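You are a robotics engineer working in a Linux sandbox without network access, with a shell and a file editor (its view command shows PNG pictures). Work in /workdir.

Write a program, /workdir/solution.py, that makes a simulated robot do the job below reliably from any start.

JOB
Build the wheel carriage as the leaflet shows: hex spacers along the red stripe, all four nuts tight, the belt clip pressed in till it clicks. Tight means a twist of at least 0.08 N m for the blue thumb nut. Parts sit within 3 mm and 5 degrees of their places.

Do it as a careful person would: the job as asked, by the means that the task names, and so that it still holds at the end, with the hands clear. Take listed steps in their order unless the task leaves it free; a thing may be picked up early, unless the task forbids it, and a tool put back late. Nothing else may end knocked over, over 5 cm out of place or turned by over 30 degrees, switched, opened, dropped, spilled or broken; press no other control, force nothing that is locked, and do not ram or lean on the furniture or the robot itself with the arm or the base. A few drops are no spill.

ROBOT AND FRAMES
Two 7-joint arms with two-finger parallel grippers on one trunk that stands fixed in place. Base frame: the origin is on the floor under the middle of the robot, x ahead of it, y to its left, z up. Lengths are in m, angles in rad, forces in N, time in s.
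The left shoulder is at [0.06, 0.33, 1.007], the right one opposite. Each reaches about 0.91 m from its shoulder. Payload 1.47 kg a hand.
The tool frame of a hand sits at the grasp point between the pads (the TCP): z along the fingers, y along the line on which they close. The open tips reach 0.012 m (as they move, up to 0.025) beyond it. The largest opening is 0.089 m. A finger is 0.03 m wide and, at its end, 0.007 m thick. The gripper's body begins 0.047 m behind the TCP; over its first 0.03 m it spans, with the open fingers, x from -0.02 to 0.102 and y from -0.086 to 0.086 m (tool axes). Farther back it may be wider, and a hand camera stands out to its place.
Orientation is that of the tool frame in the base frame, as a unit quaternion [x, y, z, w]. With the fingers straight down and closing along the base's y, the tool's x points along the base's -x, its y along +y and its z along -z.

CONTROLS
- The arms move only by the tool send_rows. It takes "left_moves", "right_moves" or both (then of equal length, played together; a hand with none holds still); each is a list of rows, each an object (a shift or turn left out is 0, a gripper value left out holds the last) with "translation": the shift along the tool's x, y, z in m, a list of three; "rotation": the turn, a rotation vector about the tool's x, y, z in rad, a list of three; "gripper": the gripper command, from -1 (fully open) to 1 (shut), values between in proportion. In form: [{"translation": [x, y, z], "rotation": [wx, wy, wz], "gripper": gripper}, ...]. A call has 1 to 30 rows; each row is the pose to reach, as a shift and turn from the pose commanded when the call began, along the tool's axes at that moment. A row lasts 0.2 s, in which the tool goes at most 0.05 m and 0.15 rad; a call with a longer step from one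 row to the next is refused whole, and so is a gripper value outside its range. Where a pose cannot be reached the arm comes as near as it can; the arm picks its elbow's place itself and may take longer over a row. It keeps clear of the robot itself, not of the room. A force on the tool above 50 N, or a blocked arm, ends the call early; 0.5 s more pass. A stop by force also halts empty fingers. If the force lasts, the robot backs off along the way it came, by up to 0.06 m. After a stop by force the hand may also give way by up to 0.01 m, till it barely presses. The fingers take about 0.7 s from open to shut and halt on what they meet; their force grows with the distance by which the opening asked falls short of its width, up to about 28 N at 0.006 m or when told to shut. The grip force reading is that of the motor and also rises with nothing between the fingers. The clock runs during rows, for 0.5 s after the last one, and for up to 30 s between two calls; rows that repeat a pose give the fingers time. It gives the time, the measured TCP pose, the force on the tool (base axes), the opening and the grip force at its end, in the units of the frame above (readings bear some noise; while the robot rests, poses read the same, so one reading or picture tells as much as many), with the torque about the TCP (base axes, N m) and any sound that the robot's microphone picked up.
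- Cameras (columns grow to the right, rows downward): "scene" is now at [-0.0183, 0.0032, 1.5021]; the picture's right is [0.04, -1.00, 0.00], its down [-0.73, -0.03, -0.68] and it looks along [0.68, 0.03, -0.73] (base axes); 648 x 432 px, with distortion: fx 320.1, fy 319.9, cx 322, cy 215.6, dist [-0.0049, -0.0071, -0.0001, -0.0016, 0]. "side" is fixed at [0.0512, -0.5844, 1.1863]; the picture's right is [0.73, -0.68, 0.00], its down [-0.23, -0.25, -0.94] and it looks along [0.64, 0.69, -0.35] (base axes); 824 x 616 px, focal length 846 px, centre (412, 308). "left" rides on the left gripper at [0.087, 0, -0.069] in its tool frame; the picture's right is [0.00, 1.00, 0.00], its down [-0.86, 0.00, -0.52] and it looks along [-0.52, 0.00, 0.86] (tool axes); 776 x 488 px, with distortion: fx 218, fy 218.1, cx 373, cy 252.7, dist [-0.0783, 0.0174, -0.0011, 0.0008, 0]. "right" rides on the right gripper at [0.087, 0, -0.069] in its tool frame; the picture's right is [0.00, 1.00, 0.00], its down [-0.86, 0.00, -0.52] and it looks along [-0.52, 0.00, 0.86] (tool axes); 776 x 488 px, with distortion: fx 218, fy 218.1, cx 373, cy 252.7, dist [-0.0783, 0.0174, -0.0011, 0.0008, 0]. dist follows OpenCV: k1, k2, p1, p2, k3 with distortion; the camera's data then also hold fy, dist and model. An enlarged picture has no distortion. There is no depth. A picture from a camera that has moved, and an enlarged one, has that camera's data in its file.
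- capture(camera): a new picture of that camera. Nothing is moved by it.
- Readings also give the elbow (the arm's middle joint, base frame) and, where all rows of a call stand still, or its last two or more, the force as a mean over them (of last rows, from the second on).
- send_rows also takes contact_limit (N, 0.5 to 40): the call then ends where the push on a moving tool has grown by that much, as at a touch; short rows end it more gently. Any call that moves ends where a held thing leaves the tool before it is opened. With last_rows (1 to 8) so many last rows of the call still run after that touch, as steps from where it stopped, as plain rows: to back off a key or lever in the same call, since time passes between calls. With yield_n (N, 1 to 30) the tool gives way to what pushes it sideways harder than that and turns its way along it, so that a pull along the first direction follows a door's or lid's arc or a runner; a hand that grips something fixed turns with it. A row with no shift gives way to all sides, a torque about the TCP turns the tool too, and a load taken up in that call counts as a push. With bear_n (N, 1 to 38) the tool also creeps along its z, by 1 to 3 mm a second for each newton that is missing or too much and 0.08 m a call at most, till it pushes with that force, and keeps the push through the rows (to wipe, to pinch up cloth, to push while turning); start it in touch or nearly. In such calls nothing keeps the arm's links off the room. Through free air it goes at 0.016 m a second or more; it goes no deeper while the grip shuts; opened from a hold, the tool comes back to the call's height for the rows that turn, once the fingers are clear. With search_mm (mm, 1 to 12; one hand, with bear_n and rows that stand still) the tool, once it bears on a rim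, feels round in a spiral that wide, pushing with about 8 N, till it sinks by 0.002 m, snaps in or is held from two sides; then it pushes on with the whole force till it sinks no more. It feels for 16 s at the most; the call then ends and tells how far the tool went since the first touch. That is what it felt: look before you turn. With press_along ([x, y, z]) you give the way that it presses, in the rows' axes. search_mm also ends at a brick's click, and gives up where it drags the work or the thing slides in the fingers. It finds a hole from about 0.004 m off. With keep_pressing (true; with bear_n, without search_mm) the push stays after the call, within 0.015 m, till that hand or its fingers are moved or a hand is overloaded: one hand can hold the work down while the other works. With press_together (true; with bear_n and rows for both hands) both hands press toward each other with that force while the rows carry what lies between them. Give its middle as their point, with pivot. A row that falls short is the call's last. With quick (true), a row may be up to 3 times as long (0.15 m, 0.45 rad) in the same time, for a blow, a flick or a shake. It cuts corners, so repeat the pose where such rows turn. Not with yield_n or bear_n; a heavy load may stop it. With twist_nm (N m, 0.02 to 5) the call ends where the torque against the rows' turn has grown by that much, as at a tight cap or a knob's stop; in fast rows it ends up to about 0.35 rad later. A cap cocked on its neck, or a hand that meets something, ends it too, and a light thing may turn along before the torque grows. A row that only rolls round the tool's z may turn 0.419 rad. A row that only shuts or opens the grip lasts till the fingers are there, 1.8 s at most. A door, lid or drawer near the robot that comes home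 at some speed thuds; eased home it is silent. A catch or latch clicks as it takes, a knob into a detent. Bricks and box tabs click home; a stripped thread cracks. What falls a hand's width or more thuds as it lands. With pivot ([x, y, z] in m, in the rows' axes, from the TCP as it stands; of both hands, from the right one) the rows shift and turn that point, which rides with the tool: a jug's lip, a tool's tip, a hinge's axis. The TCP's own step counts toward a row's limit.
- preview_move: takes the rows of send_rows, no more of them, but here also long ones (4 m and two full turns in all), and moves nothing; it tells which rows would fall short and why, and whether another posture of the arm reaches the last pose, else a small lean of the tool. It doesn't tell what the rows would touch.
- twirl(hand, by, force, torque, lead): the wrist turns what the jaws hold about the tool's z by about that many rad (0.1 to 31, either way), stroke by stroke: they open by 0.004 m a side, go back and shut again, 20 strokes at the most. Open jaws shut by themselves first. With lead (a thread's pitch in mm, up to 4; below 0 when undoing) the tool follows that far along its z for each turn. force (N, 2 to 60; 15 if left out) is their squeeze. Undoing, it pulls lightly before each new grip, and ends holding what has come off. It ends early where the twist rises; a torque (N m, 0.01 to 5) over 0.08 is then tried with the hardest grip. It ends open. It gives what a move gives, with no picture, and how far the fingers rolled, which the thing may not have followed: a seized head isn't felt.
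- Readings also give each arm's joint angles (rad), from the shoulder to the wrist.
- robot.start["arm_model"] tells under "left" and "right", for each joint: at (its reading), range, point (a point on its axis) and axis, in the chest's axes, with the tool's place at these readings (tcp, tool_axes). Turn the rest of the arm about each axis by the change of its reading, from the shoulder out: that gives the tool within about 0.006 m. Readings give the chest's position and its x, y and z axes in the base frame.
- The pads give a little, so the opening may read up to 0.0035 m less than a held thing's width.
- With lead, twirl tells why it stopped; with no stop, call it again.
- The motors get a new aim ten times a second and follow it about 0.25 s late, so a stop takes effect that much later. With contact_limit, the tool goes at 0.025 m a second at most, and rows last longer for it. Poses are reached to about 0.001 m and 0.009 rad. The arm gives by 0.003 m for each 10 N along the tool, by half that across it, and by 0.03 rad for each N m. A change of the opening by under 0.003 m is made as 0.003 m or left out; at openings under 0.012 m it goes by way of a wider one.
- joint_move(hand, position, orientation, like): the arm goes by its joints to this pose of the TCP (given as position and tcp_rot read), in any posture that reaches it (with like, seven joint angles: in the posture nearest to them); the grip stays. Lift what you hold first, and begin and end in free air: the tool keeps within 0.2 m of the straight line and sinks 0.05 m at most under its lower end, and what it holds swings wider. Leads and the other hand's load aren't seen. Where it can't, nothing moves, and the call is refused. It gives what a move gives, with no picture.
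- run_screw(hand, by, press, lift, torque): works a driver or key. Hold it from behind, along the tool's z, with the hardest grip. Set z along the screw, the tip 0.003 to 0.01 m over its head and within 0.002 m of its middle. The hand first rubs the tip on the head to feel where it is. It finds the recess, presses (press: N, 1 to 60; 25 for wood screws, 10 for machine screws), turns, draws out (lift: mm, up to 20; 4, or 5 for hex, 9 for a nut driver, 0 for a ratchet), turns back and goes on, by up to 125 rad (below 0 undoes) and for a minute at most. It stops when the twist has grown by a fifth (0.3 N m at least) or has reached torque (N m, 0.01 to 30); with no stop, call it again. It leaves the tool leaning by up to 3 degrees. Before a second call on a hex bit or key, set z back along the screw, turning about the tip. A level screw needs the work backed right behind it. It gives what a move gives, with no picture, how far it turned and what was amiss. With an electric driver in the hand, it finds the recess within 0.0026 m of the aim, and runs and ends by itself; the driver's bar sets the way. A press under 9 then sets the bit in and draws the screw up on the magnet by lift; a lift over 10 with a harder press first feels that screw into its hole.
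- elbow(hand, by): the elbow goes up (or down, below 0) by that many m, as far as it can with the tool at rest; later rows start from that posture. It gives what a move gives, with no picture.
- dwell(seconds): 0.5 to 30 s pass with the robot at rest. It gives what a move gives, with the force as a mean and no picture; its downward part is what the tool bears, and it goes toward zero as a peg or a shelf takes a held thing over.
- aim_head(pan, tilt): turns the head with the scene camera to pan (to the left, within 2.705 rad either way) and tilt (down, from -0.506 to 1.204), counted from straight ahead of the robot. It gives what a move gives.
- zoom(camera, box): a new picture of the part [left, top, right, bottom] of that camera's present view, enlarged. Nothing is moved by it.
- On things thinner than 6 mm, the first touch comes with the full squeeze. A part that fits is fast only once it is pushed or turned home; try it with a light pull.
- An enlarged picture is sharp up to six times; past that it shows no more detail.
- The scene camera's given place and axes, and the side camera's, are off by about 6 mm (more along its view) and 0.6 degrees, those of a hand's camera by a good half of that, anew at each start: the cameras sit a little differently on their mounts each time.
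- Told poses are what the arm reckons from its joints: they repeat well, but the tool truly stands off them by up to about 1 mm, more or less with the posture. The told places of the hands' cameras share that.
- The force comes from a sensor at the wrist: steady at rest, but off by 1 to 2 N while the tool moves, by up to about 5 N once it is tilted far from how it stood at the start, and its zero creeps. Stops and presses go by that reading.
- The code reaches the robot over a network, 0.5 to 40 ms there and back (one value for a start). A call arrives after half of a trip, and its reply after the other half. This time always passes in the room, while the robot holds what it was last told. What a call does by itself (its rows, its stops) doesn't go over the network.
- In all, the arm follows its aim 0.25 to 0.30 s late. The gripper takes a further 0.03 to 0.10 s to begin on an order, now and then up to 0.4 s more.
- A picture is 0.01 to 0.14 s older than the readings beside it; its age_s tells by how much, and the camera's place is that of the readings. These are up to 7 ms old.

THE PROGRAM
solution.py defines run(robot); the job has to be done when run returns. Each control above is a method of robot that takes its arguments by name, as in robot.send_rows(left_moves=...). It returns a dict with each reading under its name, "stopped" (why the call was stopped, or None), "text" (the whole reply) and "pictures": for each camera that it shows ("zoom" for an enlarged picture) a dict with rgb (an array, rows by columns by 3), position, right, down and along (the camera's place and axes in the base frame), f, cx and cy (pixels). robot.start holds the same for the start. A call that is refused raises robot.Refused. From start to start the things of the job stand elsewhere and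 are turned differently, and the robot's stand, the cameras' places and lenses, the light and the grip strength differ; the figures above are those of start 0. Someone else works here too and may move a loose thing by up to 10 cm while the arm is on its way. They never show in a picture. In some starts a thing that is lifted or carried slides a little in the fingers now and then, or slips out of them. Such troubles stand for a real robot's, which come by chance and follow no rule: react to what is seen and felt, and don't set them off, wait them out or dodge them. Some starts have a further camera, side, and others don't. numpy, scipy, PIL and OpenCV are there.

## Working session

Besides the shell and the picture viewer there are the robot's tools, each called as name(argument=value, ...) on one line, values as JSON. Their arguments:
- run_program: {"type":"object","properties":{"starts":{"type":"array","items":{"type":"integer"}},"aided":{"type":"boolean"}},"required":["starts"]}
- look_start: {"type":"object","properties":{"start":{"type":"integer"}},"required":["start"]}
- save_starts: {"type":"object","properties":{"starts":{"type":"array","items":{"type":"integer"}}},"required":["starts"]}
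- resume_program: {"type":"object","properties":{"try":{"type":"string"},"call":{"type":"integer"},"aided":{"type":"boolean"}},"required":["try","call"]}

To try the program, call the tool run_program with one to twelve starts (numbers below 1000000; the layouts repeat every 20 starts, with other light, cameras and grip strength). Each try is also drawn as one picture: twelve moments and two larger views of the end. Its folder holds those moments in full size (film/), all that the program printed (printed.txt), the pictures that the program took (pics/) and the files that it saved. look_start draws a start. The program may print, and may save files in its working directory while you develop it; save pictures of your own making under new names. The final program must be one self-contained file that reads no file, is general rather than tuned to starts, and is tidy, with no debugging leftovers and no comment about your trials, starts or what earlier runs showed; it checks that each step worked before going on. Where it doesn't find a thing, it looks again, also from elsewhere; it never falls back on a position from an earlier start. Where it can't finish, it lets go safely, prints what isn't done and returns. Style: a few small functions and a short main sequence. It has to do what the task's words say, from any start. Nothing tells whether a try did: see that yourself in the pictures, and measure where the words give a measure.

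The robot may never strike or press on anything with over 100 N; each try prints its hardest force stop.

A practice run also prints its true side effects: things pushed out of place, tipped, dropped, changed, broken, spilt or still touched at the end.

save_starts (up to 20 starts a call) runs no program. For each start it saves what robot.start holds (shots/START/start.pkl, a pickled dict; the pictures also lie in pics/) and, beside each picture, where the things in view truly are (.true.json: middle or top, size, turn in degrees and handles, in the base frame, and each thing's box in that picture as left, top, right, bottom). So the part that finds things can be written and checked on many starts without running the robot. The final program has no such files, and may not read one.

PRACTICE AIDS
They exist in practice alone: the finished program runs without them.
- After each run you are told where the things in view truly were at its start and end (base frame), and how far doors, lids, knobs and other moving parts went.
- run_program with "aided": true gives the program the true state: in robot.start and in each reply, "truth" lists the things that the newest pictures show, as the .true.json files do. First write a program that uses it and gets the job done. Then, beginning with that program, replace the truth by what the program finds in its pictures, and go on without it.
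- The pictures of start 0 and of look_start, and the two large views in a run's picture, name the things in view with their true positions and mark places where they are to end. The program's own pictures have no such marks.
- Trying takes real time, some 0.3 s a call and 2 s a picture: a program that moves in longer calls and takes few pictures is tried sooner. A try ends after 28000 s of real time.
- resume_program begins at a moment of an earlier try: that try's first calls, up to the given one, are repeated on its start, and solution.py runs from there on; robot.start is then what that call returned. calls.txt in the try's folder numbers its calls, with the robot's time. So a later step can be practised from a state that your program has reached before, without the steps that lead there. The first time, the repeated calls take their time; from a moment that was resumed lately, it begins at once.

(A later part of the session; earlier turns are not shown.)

```bash
cd /workdir; cat dev/p4_job.py
```

```text
# ---------------------------------------------------------------- finding parts

def close_up(hand, kind, pose):
    return hand.look(pose[:3] + HEIGHT[kind] * UP, 3.2 if kind == 'plate' else 6)


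def see(hand, kind, pose, span, least=0.5):
    return locate(close_up(hand, kind, pose), kind, pose, span, least)


def suspects(view, kind, middle, span):
    """Scores and poses of the things within span of middle that may be a part of that kind, in any rest."""
    found = [(1.0, pose) for pose in upright_parts(view, kind, middle, span, 6)]
    for overlap, _, pose in match([view], kind, middle, span, 6):
        if overlap > 0.5 and all(locate(view, other, pose, 5 * MM) is None for other in UPRIGHT if other not in (kind, 'plate')):
            found.append((overlap, pose))
    return found


def strays(bench, hand, kind):
    """The places of loose parts of that kind that lie on the carriage."""
    middle = bench.on(CENTRE, SEAT['plate'] + HEIGHT['plate'] if bench.covered else HEIGHT['base'])
    beyond = bench.base[:3] + [0.045, 0, 0]
    bench.overview(hand)
    hand.move(hand.over(beyond), hand.approach(beyond, 0.0), FULL_OPENING)
    found = sorted(suspects(hand.look(middle[:3], 2.5), kind, middle, 0.05), key=lambda item: -item[0])
    return [pose for _, pose in found if bench.on_base(pose, 5 * MM) and bench.off_posts(pose) > 9 * MM]


def change(hand, pose):
    """How much the place of pose differs between the hand's first and latest overview."""
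    corner = pose[:3] + np.array([-5, -5, 6]) * MM
    then, now = [View(view.picture, hand.mount).plan(corner, (11, 11), MM) for view in (hand.first_view, hand.mat_view)]
    return np.mean(abs(np.log((now + 20.0) / (then + 20.0))).max(2))


def comb(bench, hand, kind):
    """Scores and poses of what may be such a part, newly come to the hand's side of the table; patch by patch."""
    found = []
    bench.overview(hand)
    for x in np.arange(-0.16, 0.17, 0.08):
        for y in np.arange(0, 0.33, 0.08):
            middle = np.r_[bench.mat[:2] + [x, y * hand.side], hand.floor, 0]
            found += suspects(bench.look_down(hand, middle[:3], 6), kind, middle, 0.043)
    return [(score, hand, pose) for score, pose in found
            if not bench.on_base(pose) and (score == 1 or change(hand, pose) > 0.25)]


def sightings(bench, kind):
    """Yields a hand and a place for each thing that may be a loose part of that kind, the likeliest first."""
    hands = bench.hands if kind in ('round', 'hex', 'plate') else bench.hands[::-1]
    if bench.upset and kind != 'plate':
        yield from [(bench.active, pose) for pose in strays(bench, bench.active, kind)]
    for hand in hands * 2:
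        poses = [pose for pose in bench.survey(hand, kind) if not bench.on_base(pose)]
        for pose in sorted(poses, key=lambda pose: np.linalg.norm(pose[:2] - bench.base[:2])):
            if kind != 'plate':
                pose = locate(bench.look_down(hand, pose[:3], 6), kind, pose, 4 * MM)
            if pose is not None:
                yield hand, pose
    if kind == 'plate':
        yield from [(bench.left, bench.on(CENTRE, height)) for height in (SEAT['plate'] + 2 * MM, POST_TOP)]
    else:
        found = sorted([item for hand in hands[::-1] for item in comb(bench, hand, kind)], key=lambda item: -item[0])
        yield from [item[1:] for item in found[:6]]


def examine(bench, hand, kind, guess):
    """Goes over a sighting; gives the rest and pose of the part there, or None."""
    axes = hand.approach(guess[:3], guess[3], SYMMETRY[kind]) if kind in SYMMETRY else None
    axes = hand.approach(guess[:3], hand.outward(guess)) if axes is None else axes
    if axes is None:
        return None
    hand.move(hand.over(grip_point(kind, guess, axes, lead(axes))), axes, WIDTH[kind] + 10 * MM)
    views = [close_up(hand, kind, guess)]
    if kind == 'plate':
        return examine_plate(views[0], guess)
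    if guess[2] < hand.floor + MAT:
        on_mat = colour(views[0], place(ring(WIDTH[kind] / MM / 2 + 8, 0, 24), guess)) == 'green'
        guess = np.r_[guess[:2], hand.floor - MAT * (not on_mat), guess[3]]
    for shift in (None, [-0.02, 0.1 * hand.side, 0]):
        if shift:
            hand.move(hand.position + shift)
            views.append(close_up(hand, kind, guess))
        pose = locate(views[-1], kind, guess, 12 * MM, UPRIGHT[kind])
        if pose is not None:
            return kind, pose
    overlap, rest, pose = match(views, kind, guess, 15 * MM)[0]
    note('match', (rest, round(overlap, 2)), pose)
    return (rest, pose) if overlap > 0.55 else None


def examine_plate(view, guess):
    """The rest and pose of the top plate near guess, or None."""
    pose, share = fit_plate(view, search(view, 'plate', guess, 30 * MM, turns_of('plate'))[0], [0, 1, 2, 3])
    if share > 0.33:
        return ('plate', pose) if share > UPRIGHT['plate'] else ('plate askew', pose)


# ---------------------------------------------------------------- taking parts

def crowding(bench, view, rest, pose, yaw, ahead):
    """How far the fingers' places beside a part are from being over bare mat and clear of the posts."""
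    x, y = np.mgrid[-17:18:2, 0:19:2].reshape(2, -1) * MM
    footprints = np.c_[np.r_[x, x] + ahead, np.r_[y + WIDTH[rest] / 2, -y - WIDTH[rest] / 2]]
    points = place(prism(footprints, 0, 9 * MM), np.r_[pose[:3], yaw])
    pixels = view.project(points)
    hull = cv2.convexHull(view.project(place(prism(disc(WIDTH[rest] / 2 + MM), 0, HEIGHT[rest]), pose)).astype(np.float32))
    beside = [cv2.pointPolygonTest(hull, pixel.tolist(), False) < 0 for pixel in pixels]
    covered = beside & ~is_green(sample(cv2.blur(view.rgb, (5, 5)), pixels[None])[0])
    return 3 * np.mean(covered) + 6 * np.mean(bench.off_posts(points) < 13 * MM)


def roomy_grip(bench, hand, rest, pose):
    """Tool axes for gripping a part, and how far ahead of it the fingers' middle goes, so that they have room."""
    period = SYMMETRY.get(rest, np.pi / 2 if rest in FALLEN else np.pi / 12)
    first = pose[3] if rest in SYMMETRY or rest in FALLEN else hand.outward(pose)
    first = heading(expect(hand.approach(pose[:3], first, period), 'a part is out of reach'))
    view, options = hand.look(pose[:3], 4), []
    for turn in np.arange(0, np.pi - 0.01, np.pi / 12 if rest in FALLEN else period):
        yaw = first + hand.side * turn
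        axes = hand.approach(pose[:3], yaw, 2 * np.pi)
        if axes is None:
            continue
        for ahead, cost in ((lead(axes), 0), (-10.5 * MM, 0.12), (10.5 * MM, 0.12)):
            balks = sum(abs(wrap(yaw - old, np.pi)) < 0.4 and abs(ahead - was) < 4 * MM for old, was in hand.balked)
            cost += 0.03 * turn + 0.3 * abs(wrap(turn, period)) + 0.4 * balks
            options.append((cost + crowding(bench, view, rest, pose, yaw, ahead), axes, ahead))
    return min(options, key=lambda option: option[0])[1:]


def lead(axes):
    """How far leaning fingers go past a part, so that their lower corner meets it."""
    return np.clip(40 * np.sin(lean(axes)), -8, 8) * MM


def grip_point(rest, pose, axes, ahead):
    """Where the TCP goes so that the pads' lower ends meet the part."""
    low = GRIP_HEIGHT.get(rest, 1.2 * MM) + 13 * MM * abs(np.sin(lean(axes)))
    return pose[:3] + low * UP - ahead * axes[:, 0] * [1, 1, 0] - TIP * axes[:, 2]


def pinch(hand, rest, pose, axes, point):
    """Lowers the open fingers round a part and shuts them."""
    hand.move(hand.over(point), axes, WIDTH[rest] + 10 * MM)
    expect(hand.move(point, axes, step=6 * MM, touch=3), f'the fingers met something beside the {rest}')
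    hand.grip(0)
    expect(6 * MM < hand.width < WIDTH[rest] + 3 * MM, f'the grip missed the {rest}')
    hand.take_hold(pose)


def grasp(bench, hand, rest, pose):
    """Grips a part, however it lies; gives how far off the fingers' middle it is."""
    axes, ahead = roomy_grip(bench, hand, rest, pose)
    note('grip', rest, (round(heading(axes), 2), round(lean(axes), 2), round(ahead / MM, 1)))
    hand.balked.append((heading(axes), ahead))
    pinch(hand, rest, pose, axes, grip_point(rest, pose, axes, ahead))
    hand.balked.clear()
    return abs(ahead)


def lift(hand, kind, pose):
    """Measures how the gripped part sits in the fingers and lifts it."""
    expect(hand.width > WIDTH[kind] - 2.5 * MM, f'the {kind} sits askew in the fingers')
    pose = expect(see(hand, kind, pose, 4 * MM, 0.25), f'the {kind} shifted in the grip')
    hand.take_hold(np.r_[pose[:3], wrap(pose[3], np.pi) if kind in ('clip', 'plate') else heading(hand.axes)])
    hand.rise()


def set_down(bench, hand):
    """Puts the held part on bare mat, its top toward the robot if it lies; gives its pose there."""
    hand.rise()
    goal = bench.clearing(hand)
    if abs(lean(hand.axes)) > 0.15:
        goal[3] = hand.held_pose()[3]
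    hand.carry(goal + [0, 0, CLEAR, 0])
    hand.carry(goal - [0, 0, 3 * MM, 0], 6 * MM, touch=3)
    hand.release()
    return goal


def tip_up(hand, rest, pose):
    """Turns a fallen part by a quarter: gripped leaning one way, it is set down leaning far the other way."""
    tilt, ahead, _ = TIPPING[rest]
    axes, middle = attitude(pose[3], tilt), pose + [0, 0, HEIGHT[rest] / 2, 0]
    tips = place(np.array([-ahead, 0, 0.5 * MM + 13 * MM * np.sin(tilt)]), pose)
    pinch(hand, rest, middle, axes, tips - TIP * axes[:, 2])
    hand.rise()
    axes = attitude(pose[3] + np.pi, -1.05)
    point = np.r_[(pose[:3] - axes @ hand.hold[0])[:2], pose[2] + 8 * MM - TIP * axes[2, 2]]
    hand.move(point + CLEAR * UP, axes)
    hand.move(point, step=6 * MM, touch=3)
    hand.release()
    return pose


def take(bench, hand, kind, rest, pose):
    """Lifts a part, first standing it on bare mat if it lies or can't be gripped squarely where it is."""
    for moved in range(10):
        turn = wrap(pose[3] - hand.outward(pose), TIPPING[rest][2]) if moved and rest in TIPPING else np.pi
        if abs(turn) < 0.5:
            guess = tip_up(hand, rest, np.r_[pose[:3], hand.outward(pose) + turn])
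        else:
            square = grasp(bench, hand, rest, pose) < (MM if kind == 'nut' else 9 * MM)
            if square and rest == kind and (kind == 'plate' or abs(pose[2] - hand.floor) < MM):
                return lift(hand, kind, pose)
            guess = set_down(bench, hand)
        rest, pose = expect(examine(bench, hand, kind, guess), f'the {kind} has gone')
    raise Setback(f'the {kind} would not stand')


def fetch(bench, kind):
    """Finds a loose part of that kind and lifts it; gives the hand that holds it."""
    for hand, guess in sightings(bench, kind):
        found = examine(bench, bench.use(hand), kind, guess)
        if found:
            take(bench, hand, kind, *found)
            return hand
    raise Setback(f'no {kind} is to be seen')


# ---------------------------------------------------------------- the base

def see_base(bench, hand, guess, span=10 * MM, posts='posts'):
    """The base's pose by its posts, or by the top plate once that is on; None if it isn't within span of guess."""
    kind = 'plate' if bench.covered else posts
    zoom, turns = (3.3, np.arange(-12, 13)) if span < 0.02 else (2, np.arange(-44, 45, 2))
    guess = np.r_[guess[:2], hand.floor + SEAT['plate'] * bench.covered, guess[3]]
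    view = hand.look(np.r_[guess[:2], hand.floor + 45 * MM], zoom)
    fits = [fit_plate(view, start, [0, 1, 3]) if bench.covered else fit(view, kind, start, [0, 1, 2, 3])
            for start in (guess, *search(view, kind, guess, span, np.radians(turns)))]
    pose, share = max(fits, key=lambda found: found[1])
    if share > BASE_SEEN[kind] and abs(pose[2] - guess[2]) < 3 * MM:
        return np.r_[pose[:2], hand.floor, pose[3]]


def find_base(bench):
    """The base's pose from high over the mat, wherever it now stands."""
    for hand in bench.hands:
        view = bench.overview(hand)
        if bench.base is None:
            pose = find_stripe(view, np.r_[bench.mat[:2], hand.floor], np.array([0.16, 0.3]))
        else:
            pose = see_base(bench, hand, bench.base, 0.11)
        if pose is not None:
            return pose
    raise Setback('the base is not to be seen')


def bring_base(bench):
    """Takes the base by its near posts to the near side of the mat, where both hands reach it upright."""
    base = find_base(bench)
    hand, handle = bench.active, np.array([-20, 0, 30 if bench.base is None else 46]) * MM
    goal = np.r_[bench.mat[:2] + [-0.085, 0], hand.floor, 0]
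    axes = expect(hand.approach(place(handle, base), base[3]), 'the base is out of reach')
    hand.move(hand.over(place(handle, base) - TIP * axes[:, 2]) + 10 * MM * UP, axes)
    base = expect(see_base(bench, hand, base), 'the base has gone')
    if np.linalg.norm(base[:2] - goal[:2]) > 0.02 or abs(base[3]) > 0.15:
        expect(hand.move(place(handle, base) - TIP * axes[:, 2], axes, step=6 * MM, touch=3), 'the fingers met the base')
        hand.grip(0)
        expect(hand.width > WIDTH['base'] - 3 * MM, 'the grip missed the base')
        hand.take_hold(base)
        try:
            hand.carry(base + [0, 0, 4 * MM, 0])
            hand.carry(goal + [0, 0, 4 * MM, 0])
            hand.carry(goal - [0, 0, MM, 0], 2 * MM, touch=3)
        finally:
            hand.hold = None
            hand.grip(FULL_OPENING)
        hand.rise()
        base = expect(see_base(bench, hand, goal, 15 * MM), 'the base did not come along')
    bench.base = base


def check_base(bench):
    """Measures the base anew from above, and fetches it back if it has been moved."""
    hand = bench.active
    hand.move(hand.over(bench.base), attitude(bench.base[3]), FULL_OPENING)
    base = see_base(bench, hand, bench.base)
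    if base is None:
        bring_base(bench)
        hand = bench.active
        hand.move(hand.over(bench.base), attitude(bench.base[3]))
    else:
        bench.base = base
    return hand


# ---------------------------------------------------------------- fitting parts

def line_up(bench, hand, kind, spot):
    """Holds the part over its spot on the base, measuring both afresh."""
    hand.carry(bench.on(spot, CLEAR))
    view, held = close_up(hand, kind, hand.held_pose()), hand.held_pose()
    pose = expect(locate(view, kind, held, 3 * MM, 0.25), f'the {kind} slid in the fingers')
    note('drift', kind, pose - held)
    expect(np.linalg.norm(pose[:3] - held[:3]) < 1.2 * MM, f'the {kind} slid in the fingers')
    hand.take_hold(pose if kind in ('clip', 'plate') else np.r_[pose[:3], held[3]])
    in_view = 'near posts' if kind == 'plate' else 'posts'
    bench.base = expect(see_base(bench, hand, bench.base, posts=in_view), 'the base has gone')


def is_seated(bench, hand, kind, spot, seat):
    pose = see(hand, kind, bench.on(spot, seat), 3 * MM, 0.45)
    note('seated', kind, None if pose is None else pose - bench.on(spot, seat))
    return pose is not None and np.linalg.norm((pose - bench.on(spot, seat))[:3]) < 2.5 * MM


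def stroke(hand, angle, **options):
    """Turns a nut down with the fingers shut, or winds back (angle below 0) with them open; gives if it was stopped."""
    return hand.roll(angle, np.sign(angle) * PUSH, 0 if angle > 0 else WIDTH['nut'] + 6 * MM, **options)


def lower(bench, hand, kind, spot, seat):
    """Lowers the held part onto its spot, feeling for the hole where it catches; gives if it got to its seat."""
    mouth = SEAT['plate'] + HEIGHT['plate'] + SOCKET if kind == 'clip' else POST_TOP
    line_up(bench, hand, kind, spot)
    hand.carry(bench.on(spot, mouth + 3 * MM))
    note('aim', kind, hand.held_pose() - bench.on(spot, mouth + 3 * MM))
    hand.carry(bench.on(spot, seat - 0.5 * MM), 4 * MM, touch=4)
    limit = hand.floor + seat + SLACK.get(kind, 1.2 * MM)
    for _ in range(3):
        if hand.held_pose()[2] > limit:
            note('caught', kind, hand.held_pose() - bench.on(spot, seat))
            hand.feel_for_hole()
    note('end', kind, hand.held_pose() - bench.on(spot, seat))
    if hand.held_pose()[2] > limit:
        hand.rise()
    return hand.held_pose()[2] <= limit


def put_on(bench, kind, spot, seat):
    """Fetches a part and sets it on its spot on the base; a nut is given its first turn."""
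    if bench.upset and is_seated(bench, check_base(bench), kind, spot, seat):
        return
    hand = fetch(bench, kind)
    expect(any(lower(bench, hand, kind, spot, seat) for _ in range(2)), f'the {kind} would not go on')
    hand.hold = None
    if kind == 'nut':
        stroke(hand, -hand.side * STROKE)
        stroke(hand, hand.side * STROKE)
    hand.release()
    expect(is_seated(bench, hand, kind, spot, seat), f'the {kind} is not in its place')


def put_plate_on(bench):
    put_on(bench, 'plate', CENTRE, SEAT['plate'])
    bench.covered = True


def steady(bench, hand):
    """Grips the top plate at the hand's end, leaning out of the other hand's way."""
    axes = attitude(bench.base[3] - hand.side * np.pi / 2, 0.65)
    point = bench.on(np.array([0, 44 * MM * hand.side, 0]), 29 * MM)[:3] - 21 * MM * axes[:, 2]
    hand.move(point - 0.08 * axes[:, 2], axes, 0.08)
    expect(hand.move(point, axes, step=0.01, touch=3), 'the fingers met something beside the top plate')
    hand.grip(0)
    expect(abs(hand.width - 58 * MM) < 3 * MM, 'the grip missed the top plate')


def see_nut(bench, hand, spot):
    """The middle of the top of the nut on that post, and how far it has gone down since it was first seen."""
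    guess = bench.on(spot, SEAT['nut'] - 2 * MM)
    view = close_up(hand, 'nut', guess)
    pose = fit(view, 'nut', expect(locate(view, 'nut', guess, 8 * MM, 0.25), 'a nut is not on its post'), [0, 1, 2])[0]
    descent = bench.first_heights.setdefault(tuple(spot), pose[2]) - pose[2]
    top = view.on_level(view.project(pose[:3] + HEIGHT['nut'] * UP), hand.floor + SEAT['nut'] + HEIGHT['nut'] - descent)
    note('nut', round(descent / MM, 1), top - bench.on(spot, 0)[:3])
    return top, descent


def tighten(bench, hand, spot):
    """Runs a nut down stroke by stroke till the twist rises, then proves that twist with a fresh grip."""
    opening, inward = WIDTH['nut'] + 6 * MM, attitude(bench.base[3] - hand.side * np.pi / 2)
    hand.move(bench.on(spot, CLEAR + TIP)[:3], inward, opening)
    point = np.r_[see_nut(bench, hand, spot)[0][:2], hand.floor + 47.5 * MM + TIP]
    expect(hand.move(point, inward, step=0.01, touch=3), 'the fingers met something beside a nut')
    hand.roll(-STROKE / 2 + 0.6 * hand.side)
    start = heading(hand.axes)
    for _ in range(16):
        stopped = stroke(hand, STROKE, twist_nm=TWIST)
        hand.roll(-(wrap(start - heading(hand.axes) - STROKE / 2) + STROKE / 2), 0 if stopped else -PUSH, opening)
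        if stopped:
            break
    proved = hand.roll(0.6, 0, 0, step=0.1, twist_nm=TWIST)
    hand.release()
    hand.roll(-hand.swing(hand.position, inward))
    expect(proved and see_nut(bench, hand, spot)[1] > 2 * MM, 'a nut is not tight')


def tighten_pair(bench, turner, holder):
    """One hand tightens the two nuts at its end while the other holds the carriage."""
    check_base(bench)
    for hand in (bench.active, turner, holder):
        bench.park(hand, -np.pi / 2)
    bench.active = turner
    try:
        steady(bench, holder)
        for spot in POSTS[POSTS[:, 1] * turner.side > 0]:
            tighten(bench, turner, spot)
    finally:
        turner.release()
        bench.park(turner, -np.pi / 2)
        holder.grip(0.08)
        holder.move(holder.position - 0.06 * holder.axes[:, 2])
        bench.park(holder, -np.pi / 2)


def fit_clip(bench):
    """Sets the clip into its socket and presses it home with the shut fingertips."""
    put_on(bench, 'clip', CENTRE, SEAT['clip'])
    hand = bench.active
    hand.move(bench.on(CENTRE, CLEAR + TIP)[:3], attitude(bench.base[3]), 0)
    for force in (25, 38, 40):
        if not hand.clicked:
            hand.move(bench.on(CENTRE, 25 * MM + TIP)[:3], step=5 * MM, touch=force)
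    hand.rise()
    if not hand.clicked:
        grasp(bench, hand, 'clip', bench.on(CENTRE, SEAT['clip']))
        raise Setback('the clip did not click')


# ---------------------------------------------------------------- the job

def get_ready(bench):
    """Brings the hands in front without sweeping the room, finds the mat and calibrates the hand cameras."""
    cameras, robot = ('scene', 'left', 'right'), bench.robot
    for hand in bench.hands:
        for x in (hand.position[0], hand.shoulder[0] + 0.36):
            with suppress(Setback):
                hand.move(np.array([x, 0.22 * hand.side, hand.shoulder[2] + 0.01]), opening=FULL_OPENING)
    bench.mat = find_mat([View(robot.start['pictures'][name]) for name in cameras])
    if bench.mat is None or bench.upset:
        robot.aim_head(pan=0.0, tilt=0.8)
        views = [View(robot.capture(camera=name)['pictures'][name]) for name in cameras]
        bench.mat = expect(find_mat(views), 'the mat is not to be seen')
    for hand in bench.hands:
        hand.floor = bench.mat[2]
        hand.raise_elbow(bench.mat + [-0.14, 0.25 * hand.side, 0.22], attitude(0.1 * hand.side))
    for hand, kinds in ((bench.right, ('wheel', 'nut')), (bench.left, ('round', 'hex'))):
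        marks = [(kind, pose) for kind in kinds for pose in bench.survey(hand, kind)]
        expect(len(marks) > 2 and calibrate(hand, marks), 'a hand camera could not be calibrated')


def withdraw(bench):
    bench.park(bench.active)


def let_go(bench):
    """Frees the hands; a part that one still holds is set down on the mat."""
    for hand in bench.hands:
        with suppress(Setback):
            if hand.hold is not None:
                set_down(bench, hand)
        with suppress(Setback):
            hand.release()


def attempt(bench, step, *arguments):
    """Does a step, beginning it anew after a setback; gives the last setback if it never worked."""
    bench.upset = False
    for _ in range(TRIES):
        try:
            return step(bench, *arguments)
        except Setback as setback:
            reason, bench.upset = setback, True
            note('SETBACK', step.__name__, reason)
            let_go(bench)
    return reason


def steps(bench):
    """The leaflet's steps: name, function and arguments."""
    return [('getting ready', get_ready), ('placing the base', bring_base),
            *[(f'fitting a {NAMES[kind]}', put_on, kind, post, seat) for seat, kinds in STACK for kind, post in zip(kinds, POSTS)],
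            ('fitting the top plate', put_plate_on),
            *[('starting a nut', put_on, 'nut', post, SEAT['nut']) for post in POSTS],
            ('tightening the left nuts', tighten_pair, bench.left, bench.right),
            ('tightening the right nuts', tighten_pair, bench.right, bench.left),
            ('pressing the clip in', fit_clip), ('drawing the hands back', withdraw)]


def run(robot):
    bench = Bench(robot)
    to_do = steps(bench)
    while to_do:
        setback = attempt(bench, *to_do[0][1:])
        if setback:
            print(f'Stopped because {setback}. Not done: ' + ', '.join(name for name, *_ in to_do) + '.')
            return
        to_do.pop(0)
    print('The wheel carriage is built.')
```

```bash
cd /workdir; cat dev/dbg.py dev/e13.py dev/full.py; cat dev/f.sh dev/g.sh dev/step.sh dev/sub.py; ls runs | tail -20; nproc
```

```text
# ---- dev only
import time as _time, traceback as _tb
np.set_printoptions(precision=4, suppress=True, linewidth=220)
_T0 = _time.time()
def log(*a):
    with open('log.txt', 'a') as f: print(*a, file=f)
def mm(p): return np.round(np.array(p) * ([1e3] * 3 + [57.296])[:len(p)], 2).tolist()
class Spy:
    def __init__(s, robot, n=0):
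        s.robot, s.n, s.start, s.Refused = robot, n, robot.start, robot.Refused
        s.truth = robot.start.get('truth')
    def __getattr__(s, name):
        def call(**k):
            s.n += 1
            try: r = getattr(s.robot, name)(**k)
            except Exception as e:
                log(s.n, name, 'REFUSED', e); raise
            if r.get('truth'): s.truth = r['truth']
            h = k.get('hand') or k.get('camera') or ('left' if 'left_moves' in k else 'right')
            o = {a: b for a, b in k.items() if not a.endswith('_moves') and a not in ('hand', 'box', 'camera')}
            if h + '_position' in r:
                rows = k.get(h + '_moves', [])
                e = Rotation.from_matrix(Rotation.from_quat(r[h + '_tcp_rot']).as_matrix() @ np.diag([-1., 1, -1])).as_euler('ZYX', degrees=True)
                extra = {a: b for a, b in r.items() if a not in s.start and a not in ('truth', 'left_moves') and 'mean' not in a and 'allow' not in a}
                log(s.n, name, h, len(rows), o or '', 'p', mm(r[h + '_position']), 'e', np.round(e, 1).tolist(), 'F', r[h + '_contact_force'], 'T', r[h + '_torque'], 'w %.1f' % (1e3 * r[h + '_width']), r[h + '_grip_force'], 'el', np.round(r[h + '_elbow'], 2).tolist(), 'q7', r[h + '_joint angles'][6], 't', r['time_s'], 'real %d' % (_time.time() - _T0), (r['stopped'] or '')[:75], {a: b for a, b in extra.items() if not a.startswith('stopped')} or '')
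            else: log(s.n, name, h, o or '')
            s.last = r
            return r
        return call
_fit = fit
VERB = [False]
def fit(view, kind, pose, free):
    p, q = _fit(view, kind, pose, free)
    if view.f > 500 and VERB[0]: log('    fit', kind, mm(p), 'share %.2f' % q)
    return p, q
def state(b): log('STATE', repr([b.mat.tolist(), b.base.tolist(), [(h.mount.tolist(), float(h.floor), h.hold and [x.tolist() for x in h.hold]) for h in b.hands], b.covered, _STEP[0]]))
def restore(robot, S):
    robot = Spy(robot)
    pics = {}
    for n in ('left', 'right'):
        pics[n] = robot.capture(camera=n)['pictures'][n]
    robot.start = dict(robot.start); robot.start.update(robot.dwell(seconds=0.5)); robot.start['pictures'] = pics
    b = Bench(robot); b.mat, b.base = np.array(S[0]), np.array(S[1])
    for h, (m, f, hold) in zip(b.hands, S[2]): h.mount, h.floor, h.hold = np.array(m), f, hold and tuple(map(np.array, hold))
    b.active = min(b.hands, key=lambda h: abs(h.position[1]))
    if len(S) > 3: b.covered = S[3]; _STEP[0] = S[4]
    VERB[0] = True; _B.append(b)
    return robot, b
_B = []; _STEP = [0]
def note(tag, kind, x):
    log('  NOTE', tag, kind, mm(x) if isinstance(x, np.ndarray) else x)
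    if tag == 'SETBACK':
        print(tag, _STEP[0], x)
        if _B[0].active: _B[0].robot.capture(camera=_B[0].active.name)
        _B[0].robot.capture(camera='scene')
_attempt = attempt
def attempt(bench, step, *a):
    if not _B: _B.append(bench)
    log('==', _STEP[0], step.__name__, a[:1] if a and isinstance(a[0], str) else '')
    if bench.base is not None: state(bench)
    VERB[0] = step is not get_ready
    r = _attempt(bench, step, *a); _STEP[0] += 1
    return r
_run = run
def guard(f):
    def run(robot):
        try: f(robot)
        except Exception:
            log(_tb.format_exc()); print(_tb.format_exc()[-500:])
    return run
def truths(robot, *words):
    log('TRUTH', [(t['name'][-12:], mm(t['centre']), t.get('yaw'), t.get('tilt')) for t in robot.truth or [] if any(w in t['name'] for w in words)])
_comb, _survey, _examine, ON, OUT = comb, Bench.survey, examine, [None], []
def comb(b, hand, kind): return [c for c in _comb(b, hand, kind) if change(hand, c[2]) > 0.25] if hand is ON[0] else []
Bench.survey = lambda b, hand, kind: _survey(b, hand, kind) if not ON[0] else [p for p in _survey(b, hand, kind) if change(hand, p) > 0.25] if hand is ON[0] else []
def examine(b, hand, kind, guess):
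    r = _examine(b, hand, kind, guess); OUT.append(r and r[0].replace(kind, '').replace(' on its ', '') or ('up' if r else '-')); return r
@guard
def run(robot):
    robot = Spy(robot); b = Bench(robot); _B.append(b)
    y = [t for t in robot.truth if 'base' in t['name']][0]['centre'][1]
    plan = {-8: ['round'] * 6, -5: ['hex'] * 6, 7: ['nut', 'nut', 'nut', 'nut', 'wheel', 'wheel'], -13: ['clip'] * 6}
    plan = plan[min(plan, key=lambda k: abs(k - y * 1e3))]
    attempt(b, get_ready); attempt(b, bring_base); hand = None
    for i, kind in enumerate(plan):
        log('== %d drop %s' % (30 + i, kind)); ON[0] = None; b.upset = False; state(b)
        try:
            if hand is None or hand.hold is None or kind != plan[i - 1]:
                let_go(b); hand = fetch(b, kind)
            goal = b.clearing(hand)
            hand.move(goal[:3] + [0, 0, (0.05, 0.075, 0.03)[i % 3] + TIP], attitude(goal[3] + i % 2 * hand.side * 1.2, (0.8, 0.5, 1.0, 0.7, 0.9, 0.6)[i]))
            hand.hold = None; hand.grip(hand.width + 0.01); hand.rise()
        except Setback as e:
            print('X', e); let_go(b); continue
        ON[0] = hand; OUT[:] = [kind]; n0 = robot.n
        for k in range(5):
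            try:
                hand = fetch(b, kind); OUT.append('OK %d' % (robot.n - n0)); break
            except Setback as e:
                OUT.append('!' + str(e)[:22]); note('SETBACK2', kind, e); let_go(b)
        print(' | '.join(OUT))
@guard
def run(robot):
    _run(Spy(robot))
# usage: f.sh run from to [width]  compact log
sh /workdir/dev/sh.sh $1 $2 $3 400 | sed -e 's/ q7 \([-0-9.]*\)/ q\1/; s/ t [0-9.]*//; s/.press_along.: \[[^]]*\]//; s/np.float[0-9]*//g; s/{.contact_limit.: \([0-9]*\)}/c\1/' | grep -v "zoom\|capture" | awk '/ fit /{if($NF>b){b=$NF;l=$0};n=1;next} {if(n){print l;n=0;b=0} print}' | sed -e "${5:-s/ el \[[^]]*\]//}" | cut -c1-${4:-130}
# usage: g.sh run step  -> match / grip width / tip summary
awk -v s=$2 '$1=="=="{p=($2==s)} p' /workdir/runs/$1/log.txt | sed 's/np.float[0-9]*//g; s/[][(),]//g' | awk '/NOTE match/{printf "\n%s m%s y%s @%d,%d ", n, $(NF-4), $NF, $(NF-3), $(NF-2)} /NOTE grip/{printf "G(%s,%s) ", $(NF-2), $NF} /^[0-9]+ send_rows [a-z]+ 1 /{for(i=1;i<NF;i++){if($i=="w")w=$(i+1); if($i=="e"){y=$(i+1);l=$(i+2)}}; printf "w%s@%d/%d ", w, y, l} /SETBACK/{printf "!!"} /^[0-9]/{n=$1}'; echo
# usage: step.sh run step   (log of one step, compact)
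awk -v s=$2 '$1=="=="{p=($2==s)} p' /workdir/runs/$1/log.txt | grep -v "STATE\|capture" | sed -e 's/send_rows //; s/ T \[[^]]*\]//; s/ el .* t / t /; s/, / /g; s/ real [0-9]*//; s/stopped in row \([0-9]*\) ([a-z ]*):/STOP\1/; s/the force on the tool changed.*/F/; s/the torque grew.*/T/; s/contact_limit/cl/' | cut -c1-${3:-135}
def sub(f,*pairs):
    s=open(f).read()
    for a,b in zip(pairs[::2],pairs[1::2]):
        assert a in s,a
        s=s.replace(a,b)
    open(f,'w').write(s)
021_start13
021_start14
021_start15
021_start16
022_start13
022_start14
022_start15
023_start13
024_start17
024_start18
024_start19
024_start20
025_start17
025_start18
025_start19
025_start20
026_start17
026_start18
026_start19
026_start20
2
```

View /workdir/start0/pics/000_scene.png

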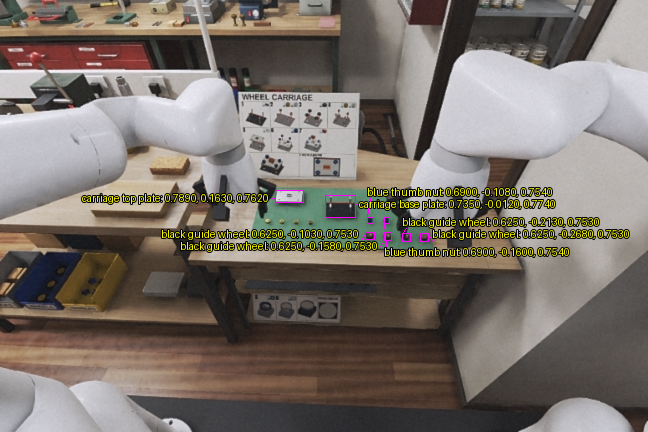

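```bash
cd /workdir; for r in 17 18 19 20; do echo "-- $r"; cat runs/026_start$r/printed.txt | cut -c1-260; done; sh dev/g.sh 026_start17 30 | head -14; echo; sh dev/g.sh 026_start18 30 | head; sh dev/g.sh 026_start18 31 | head -12;  sh dev/g.sh 026_start18 32 | head -12
```

```text
-- 17
X a part slipped out of the fingers
round | side | side | side | side | side | side | side | side | side | side | side | !the round would not st | side | side | side | !a part slipped out of  | side | side | side | side | side | side | side | side | side | side | side | !the round would not st |
round | up | OK 11
round | up | !the round shifted in t | side | side | side | side | side | side | side | side | side | side | side | !the round would not st | side | side | side | side | side | side | side | side | side | side | side | !the round would not st | side | side | s
round | side | side | side | side | side | side | side | side | side | side | side | !the round would not st | side | side | side | side | side | side | side | side | side | side | side | !the round would not st | side | side | side | side | side | side | side
X no round is to be seen
-- 18
hex | side | side | side | side | up | OK 93
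hex | up | side | side | side | side | side | side | side | side | side | side | !the hex would not stan | side | side | side | side | side | side | side | side | !a part slipped out of  | up | OK 320
hex | side | side | up | OK 66
hex | side | side | side | side | side | side | side | side | side | side | side | !the hex would not stan | side | side | side | side | side | side | side | side | up | OK 318
hex | up | up | OK 23
hex | side | side | up | OK 64
-- 19
X the grip missed the nut
X the grip missed the nut
X the grip missed the nut
X the grip missed the nut
wheel | up | !the wheel shifted in t | side | side | side | up | OK 125
wheel | up | !the wheel sits askew i | up | !the wheel sits askew i | up | !the wheel sits askew i | up | !the wheel sits askew i | side | side | up | OK 247
-- 20
clip |  upside down |  upside down | !the arm did not get to | side | side | up | OK 73
clip | up | OK 11
clip | side | side | up | OK 39
clip |  upside down |  upside down | side | side | up | OK 68
clip | side | side | !the arm did not get to | !the arm did not get to | up |  upside down | !the arm did not get to | side | side | up | OK 115
clip | side | !a part slipped out of  | up | side | up | OK 84
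w88.8@0/-10 w88.8@-5/0 G(-0.3,-0.0) w11.2@-17/0 w8.0@-12/-18 w88.8@-5/0 

w88.8@0/-6 w88.8@-5/0 G(-0.05,-0.0) w12.0@-2/0 w22.5@-4/-45 
102 m0.76 y165.0 @760,203 G(2.88,10.5) w14.1@164/1 w20.7@-2/1 
116 m0.73 y60.0 @734,233 G(1.05,-0.0) w9.3@60/0 w15.6@-2/0 
129 m0.82 y90.0 @734,233 G(-0.0,-0.0) w8.7@0/0 w15.6@-92/0 
144 m0.72 y15.0 @733,234 w15.6@15/-5 w22.5@-165/60 G(0.75,-0.0) w12.0@43/0 
w22.5@66/-28 
197 m0.78 y30.0 @759,284 G(1.57,-10.5) w9.3@90/0 w16.5@55/0 
210 m0.67 y75.0 @728,208 G(1.31,-0.0) w9.3@75/0 w16.8@-4/0 
223 m0.82 y90.0 @729,210 G(-0.0,-0.0) w8.7@0/0 w15.6@-93/0 
238 m0.73 y67.5 @730,211 G(1.18,-0.0) w9.3@67/0 w16.5@-4/0 
251 m0.84 y82.5 @726,210 G(1.44,-0.0) w14.1@82/0 w20.7@-4/0 
264 m0.71 y120.0 @728,210 G(0.52,-0.0) w16.5@29/0 w24.0@-94/0 
279 m0.81 y52.5 @728,211 G(0.92,-0.0) w14.1@52/0 w20.7@-4/0 
292 m0.72 y60.0 @729,211 G(1.05,-0.0) w9.3@60/0 w16.5@-4/0 
305 m0.82 y82.5 @727,210 G(1.44,-0.0) w14.1@82/0 w20.7@-4/0 
318 m0.72 y52.5 @729,210 G(0.92,-0.0) w9.3@52/0 w16.5@-4/0 
331 m0.81 y82.5 @728,210 !!w28.5@-4/0 w88.8@-5/0 
w22.5@-7/-57 
521 m0.73 y150.0 @749,174 G(2.62,10.5) w14.1@150/0 w20.7@-3/0 
535 m0.73 y0.0 @737,225 w13.5@0/-5 w19.2@-179/60 G(0.15,-0.0) w12.0@8/0 
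```

```bash
cd /workdir; for s in 30 31 32 33 34 35; do echo "== $s"; sh dev/g.sh 026_start19 $s | head -12; done; for s in 30 31 32 33 34 35; do echo "== clip $s"; sh dev/g.sh 026_start20 $s | head -12; done
```

```text
== 30
w88.7@0/-6 w88.7@-5/0 G(-0.73,-0.0) w24.1@-42/0 w88.7@5/0 w30.7@-42/0 
== 31
w88.7@5/0 w38.0@-42/0 G(-1.26,-0.0) w22.3@-72/0 w88.7@5/0 w29.6@-72/0 
== 32
w88.7@5/0 w36.5@-72/0 G(0.05,-0.0) w24.1@2/0 w88.7@5/0 w30.7@2/0 
== 33
w88.7@5/0 w38.0@2/0 G(-1.78,-0.0) w23.5@-102/0 w88.7@5/0 w30.7@-102/0 
== 34
w88.7@5/0 w37.7@-102/0 G(-2.3,-0.0) w24.1@-132/0 w33.9@3/-51 
162 m0.84 y15.0 @803,-165 G(-0.67,8.0) w26.1@-38/-18 !!w88.7@5/0 w33.1@-38/-18 w40.0@-38/-18 
207 m0.69 y157.5 @783,-142 G(-0.39,7.2) w22.3@-22/-10 w29.3@-22/-10 
220 m0.71 y150.0 @735,-167 G(-0.52,-0.0) w22.9@-30/0 w29.6@-172/0 
235 m0.64 y7.5 @733,-166 w22.9@7/-15 w29.6@-172/59 G(0.14,-0.0) w22.3@7/0 
== 35
w32.5@-61/-34 
289 m0.84 y0.0 @735,-220 G(-1.77,-0.0) w18.3@-101/0 !!w88.7@5/0 w25.5@-93/0 w32.5@-93/0 
334 m0.83 y7.5 @734,-160 G(-1.69,-0.0) w18.3@-96/0 !!w88.7@5/0 w25.5@-101/0 w32.5@-101/0 
379 m0.83 y0.0 @730,-225 G(-2.04,-0.0) w18.8@-116/0 !!w88.7@5/0 w25.5@-108/0 w32.5@-108/0 
424 m0.81 y22.5 @732,-163 G(-2.21,-0.0) w18.3@-126/0 !!w88.7@5/0 w25.5@-145/0 w32.5@-145/0 
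470 m0.77 y135.0 @756,-195 G(-2.36,-0.0) w11.3@-135/0 w17.7@97/0 
485 m0.65 y172.5 @730,-165 w22.9@-7/-15 w29.6@171/60 G(0.14,-0.0) w23.5@8/0 
== clip 30
w88.8@0/-8 w88.8@-5/0 G(0.0,4.8) w24.0@0/-6 w34.3@1/-45 
77 m0.96 y0.0 @738,-239 G(-0.0,-0.0) w24.0@0/0 w31.3@6/0 
90 m0.95 y7.5 @747,-181 w24.0@7/-17 w31.3@-172/59 !!w88.8@5/0 w41.3@-49/20 
110 m0.95 y187.5 @750,-180 G(0.13,-0.0) w24.0@7/0 w31.3@-178/0 
125 m0.95 y0.0 @748,-241 w24.0@0/-22 w31.3@-179/60 G(0.0,-0.0) w24.0@0/0 
== clip 31
w34.3@-67/-28 G(-1.17,-0.0) w24.0@-66/0 
== clip 32
w34.3@6/-57 
167 m0.95 y0.0 @783,-177 G(-0.0,4.8) w24.0@0/-7 w31.3@2/-7 
180 m0.94 y0.0 @747,-239 w24.3@0/-23 w31.6@-180/60 G(0.0,-0.0) w24.0@0/0 
== clip 33
w34.3@-67/-40 
208 m0.96 y112.5 @744,-230 G(-1.18,-0.0) w24.0@-67/0 w31.6@-173/0 
222 m0.95 y7.5 @739,-181 w24.0@7/-17 w30.8@-172/60 
236 m0.96 y187.5 @742,-179 G(0.13,-0.0) w24.0@7/0 w31.3@-173/0 
251 m0.95 y7.5 @740,-180 w24.0@7/-23 w31.6@-172/60 G(0.14,-0.0) w24.0@7/0 
== clip 34
w34.3@7/-51 
278 m0.95 y345.0 @686,-181 G(-1.57,-0.0) w18.9@-90/0 w25.7@-73/0 
291 m0.95 y15.0 @746,-240 w24.0@15/-23 w31.3@-141/53 !!w88.8@5/0 w38.3@-141/53 !!w88.8@5/0 w45.1@-141/52 G(-2.43,-10.5) w24.0@-139/0 w30.8@-173/0 
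333 m0.95 y7.5 @747,-185 w24.0@7/-17 w31.3@-172/60 !!w88.8@5/0 w41.3@-39/16 
353 m0.95 y187.5 @749,-184 G(0.13,-0.0) w24.0@7/0 w31.3@-178/0 
368 m0.96 y0.0 @747,-241 w24.0@0/-22 w31.3@179/60 G(-0.0,-0.0) w24.0@0/0 
== clip 35
w34.3@-67/-34 
397 m0.96 y292.5 @746,-244 G(-1.18,-0.0) w24.0@-67/0 !!w88.8@5/0 w8.1@6/0 
441 m0.9 y22.5 @698,-193 G(-2.75,-10.5) w24.0@-157/0 w31.6@-178/0 
455 m0.92 y0.0 @735,-241 w24.0@0/-22 w31.3@179/59 G(-0.01,-0.0) w24.0@0/0 
```

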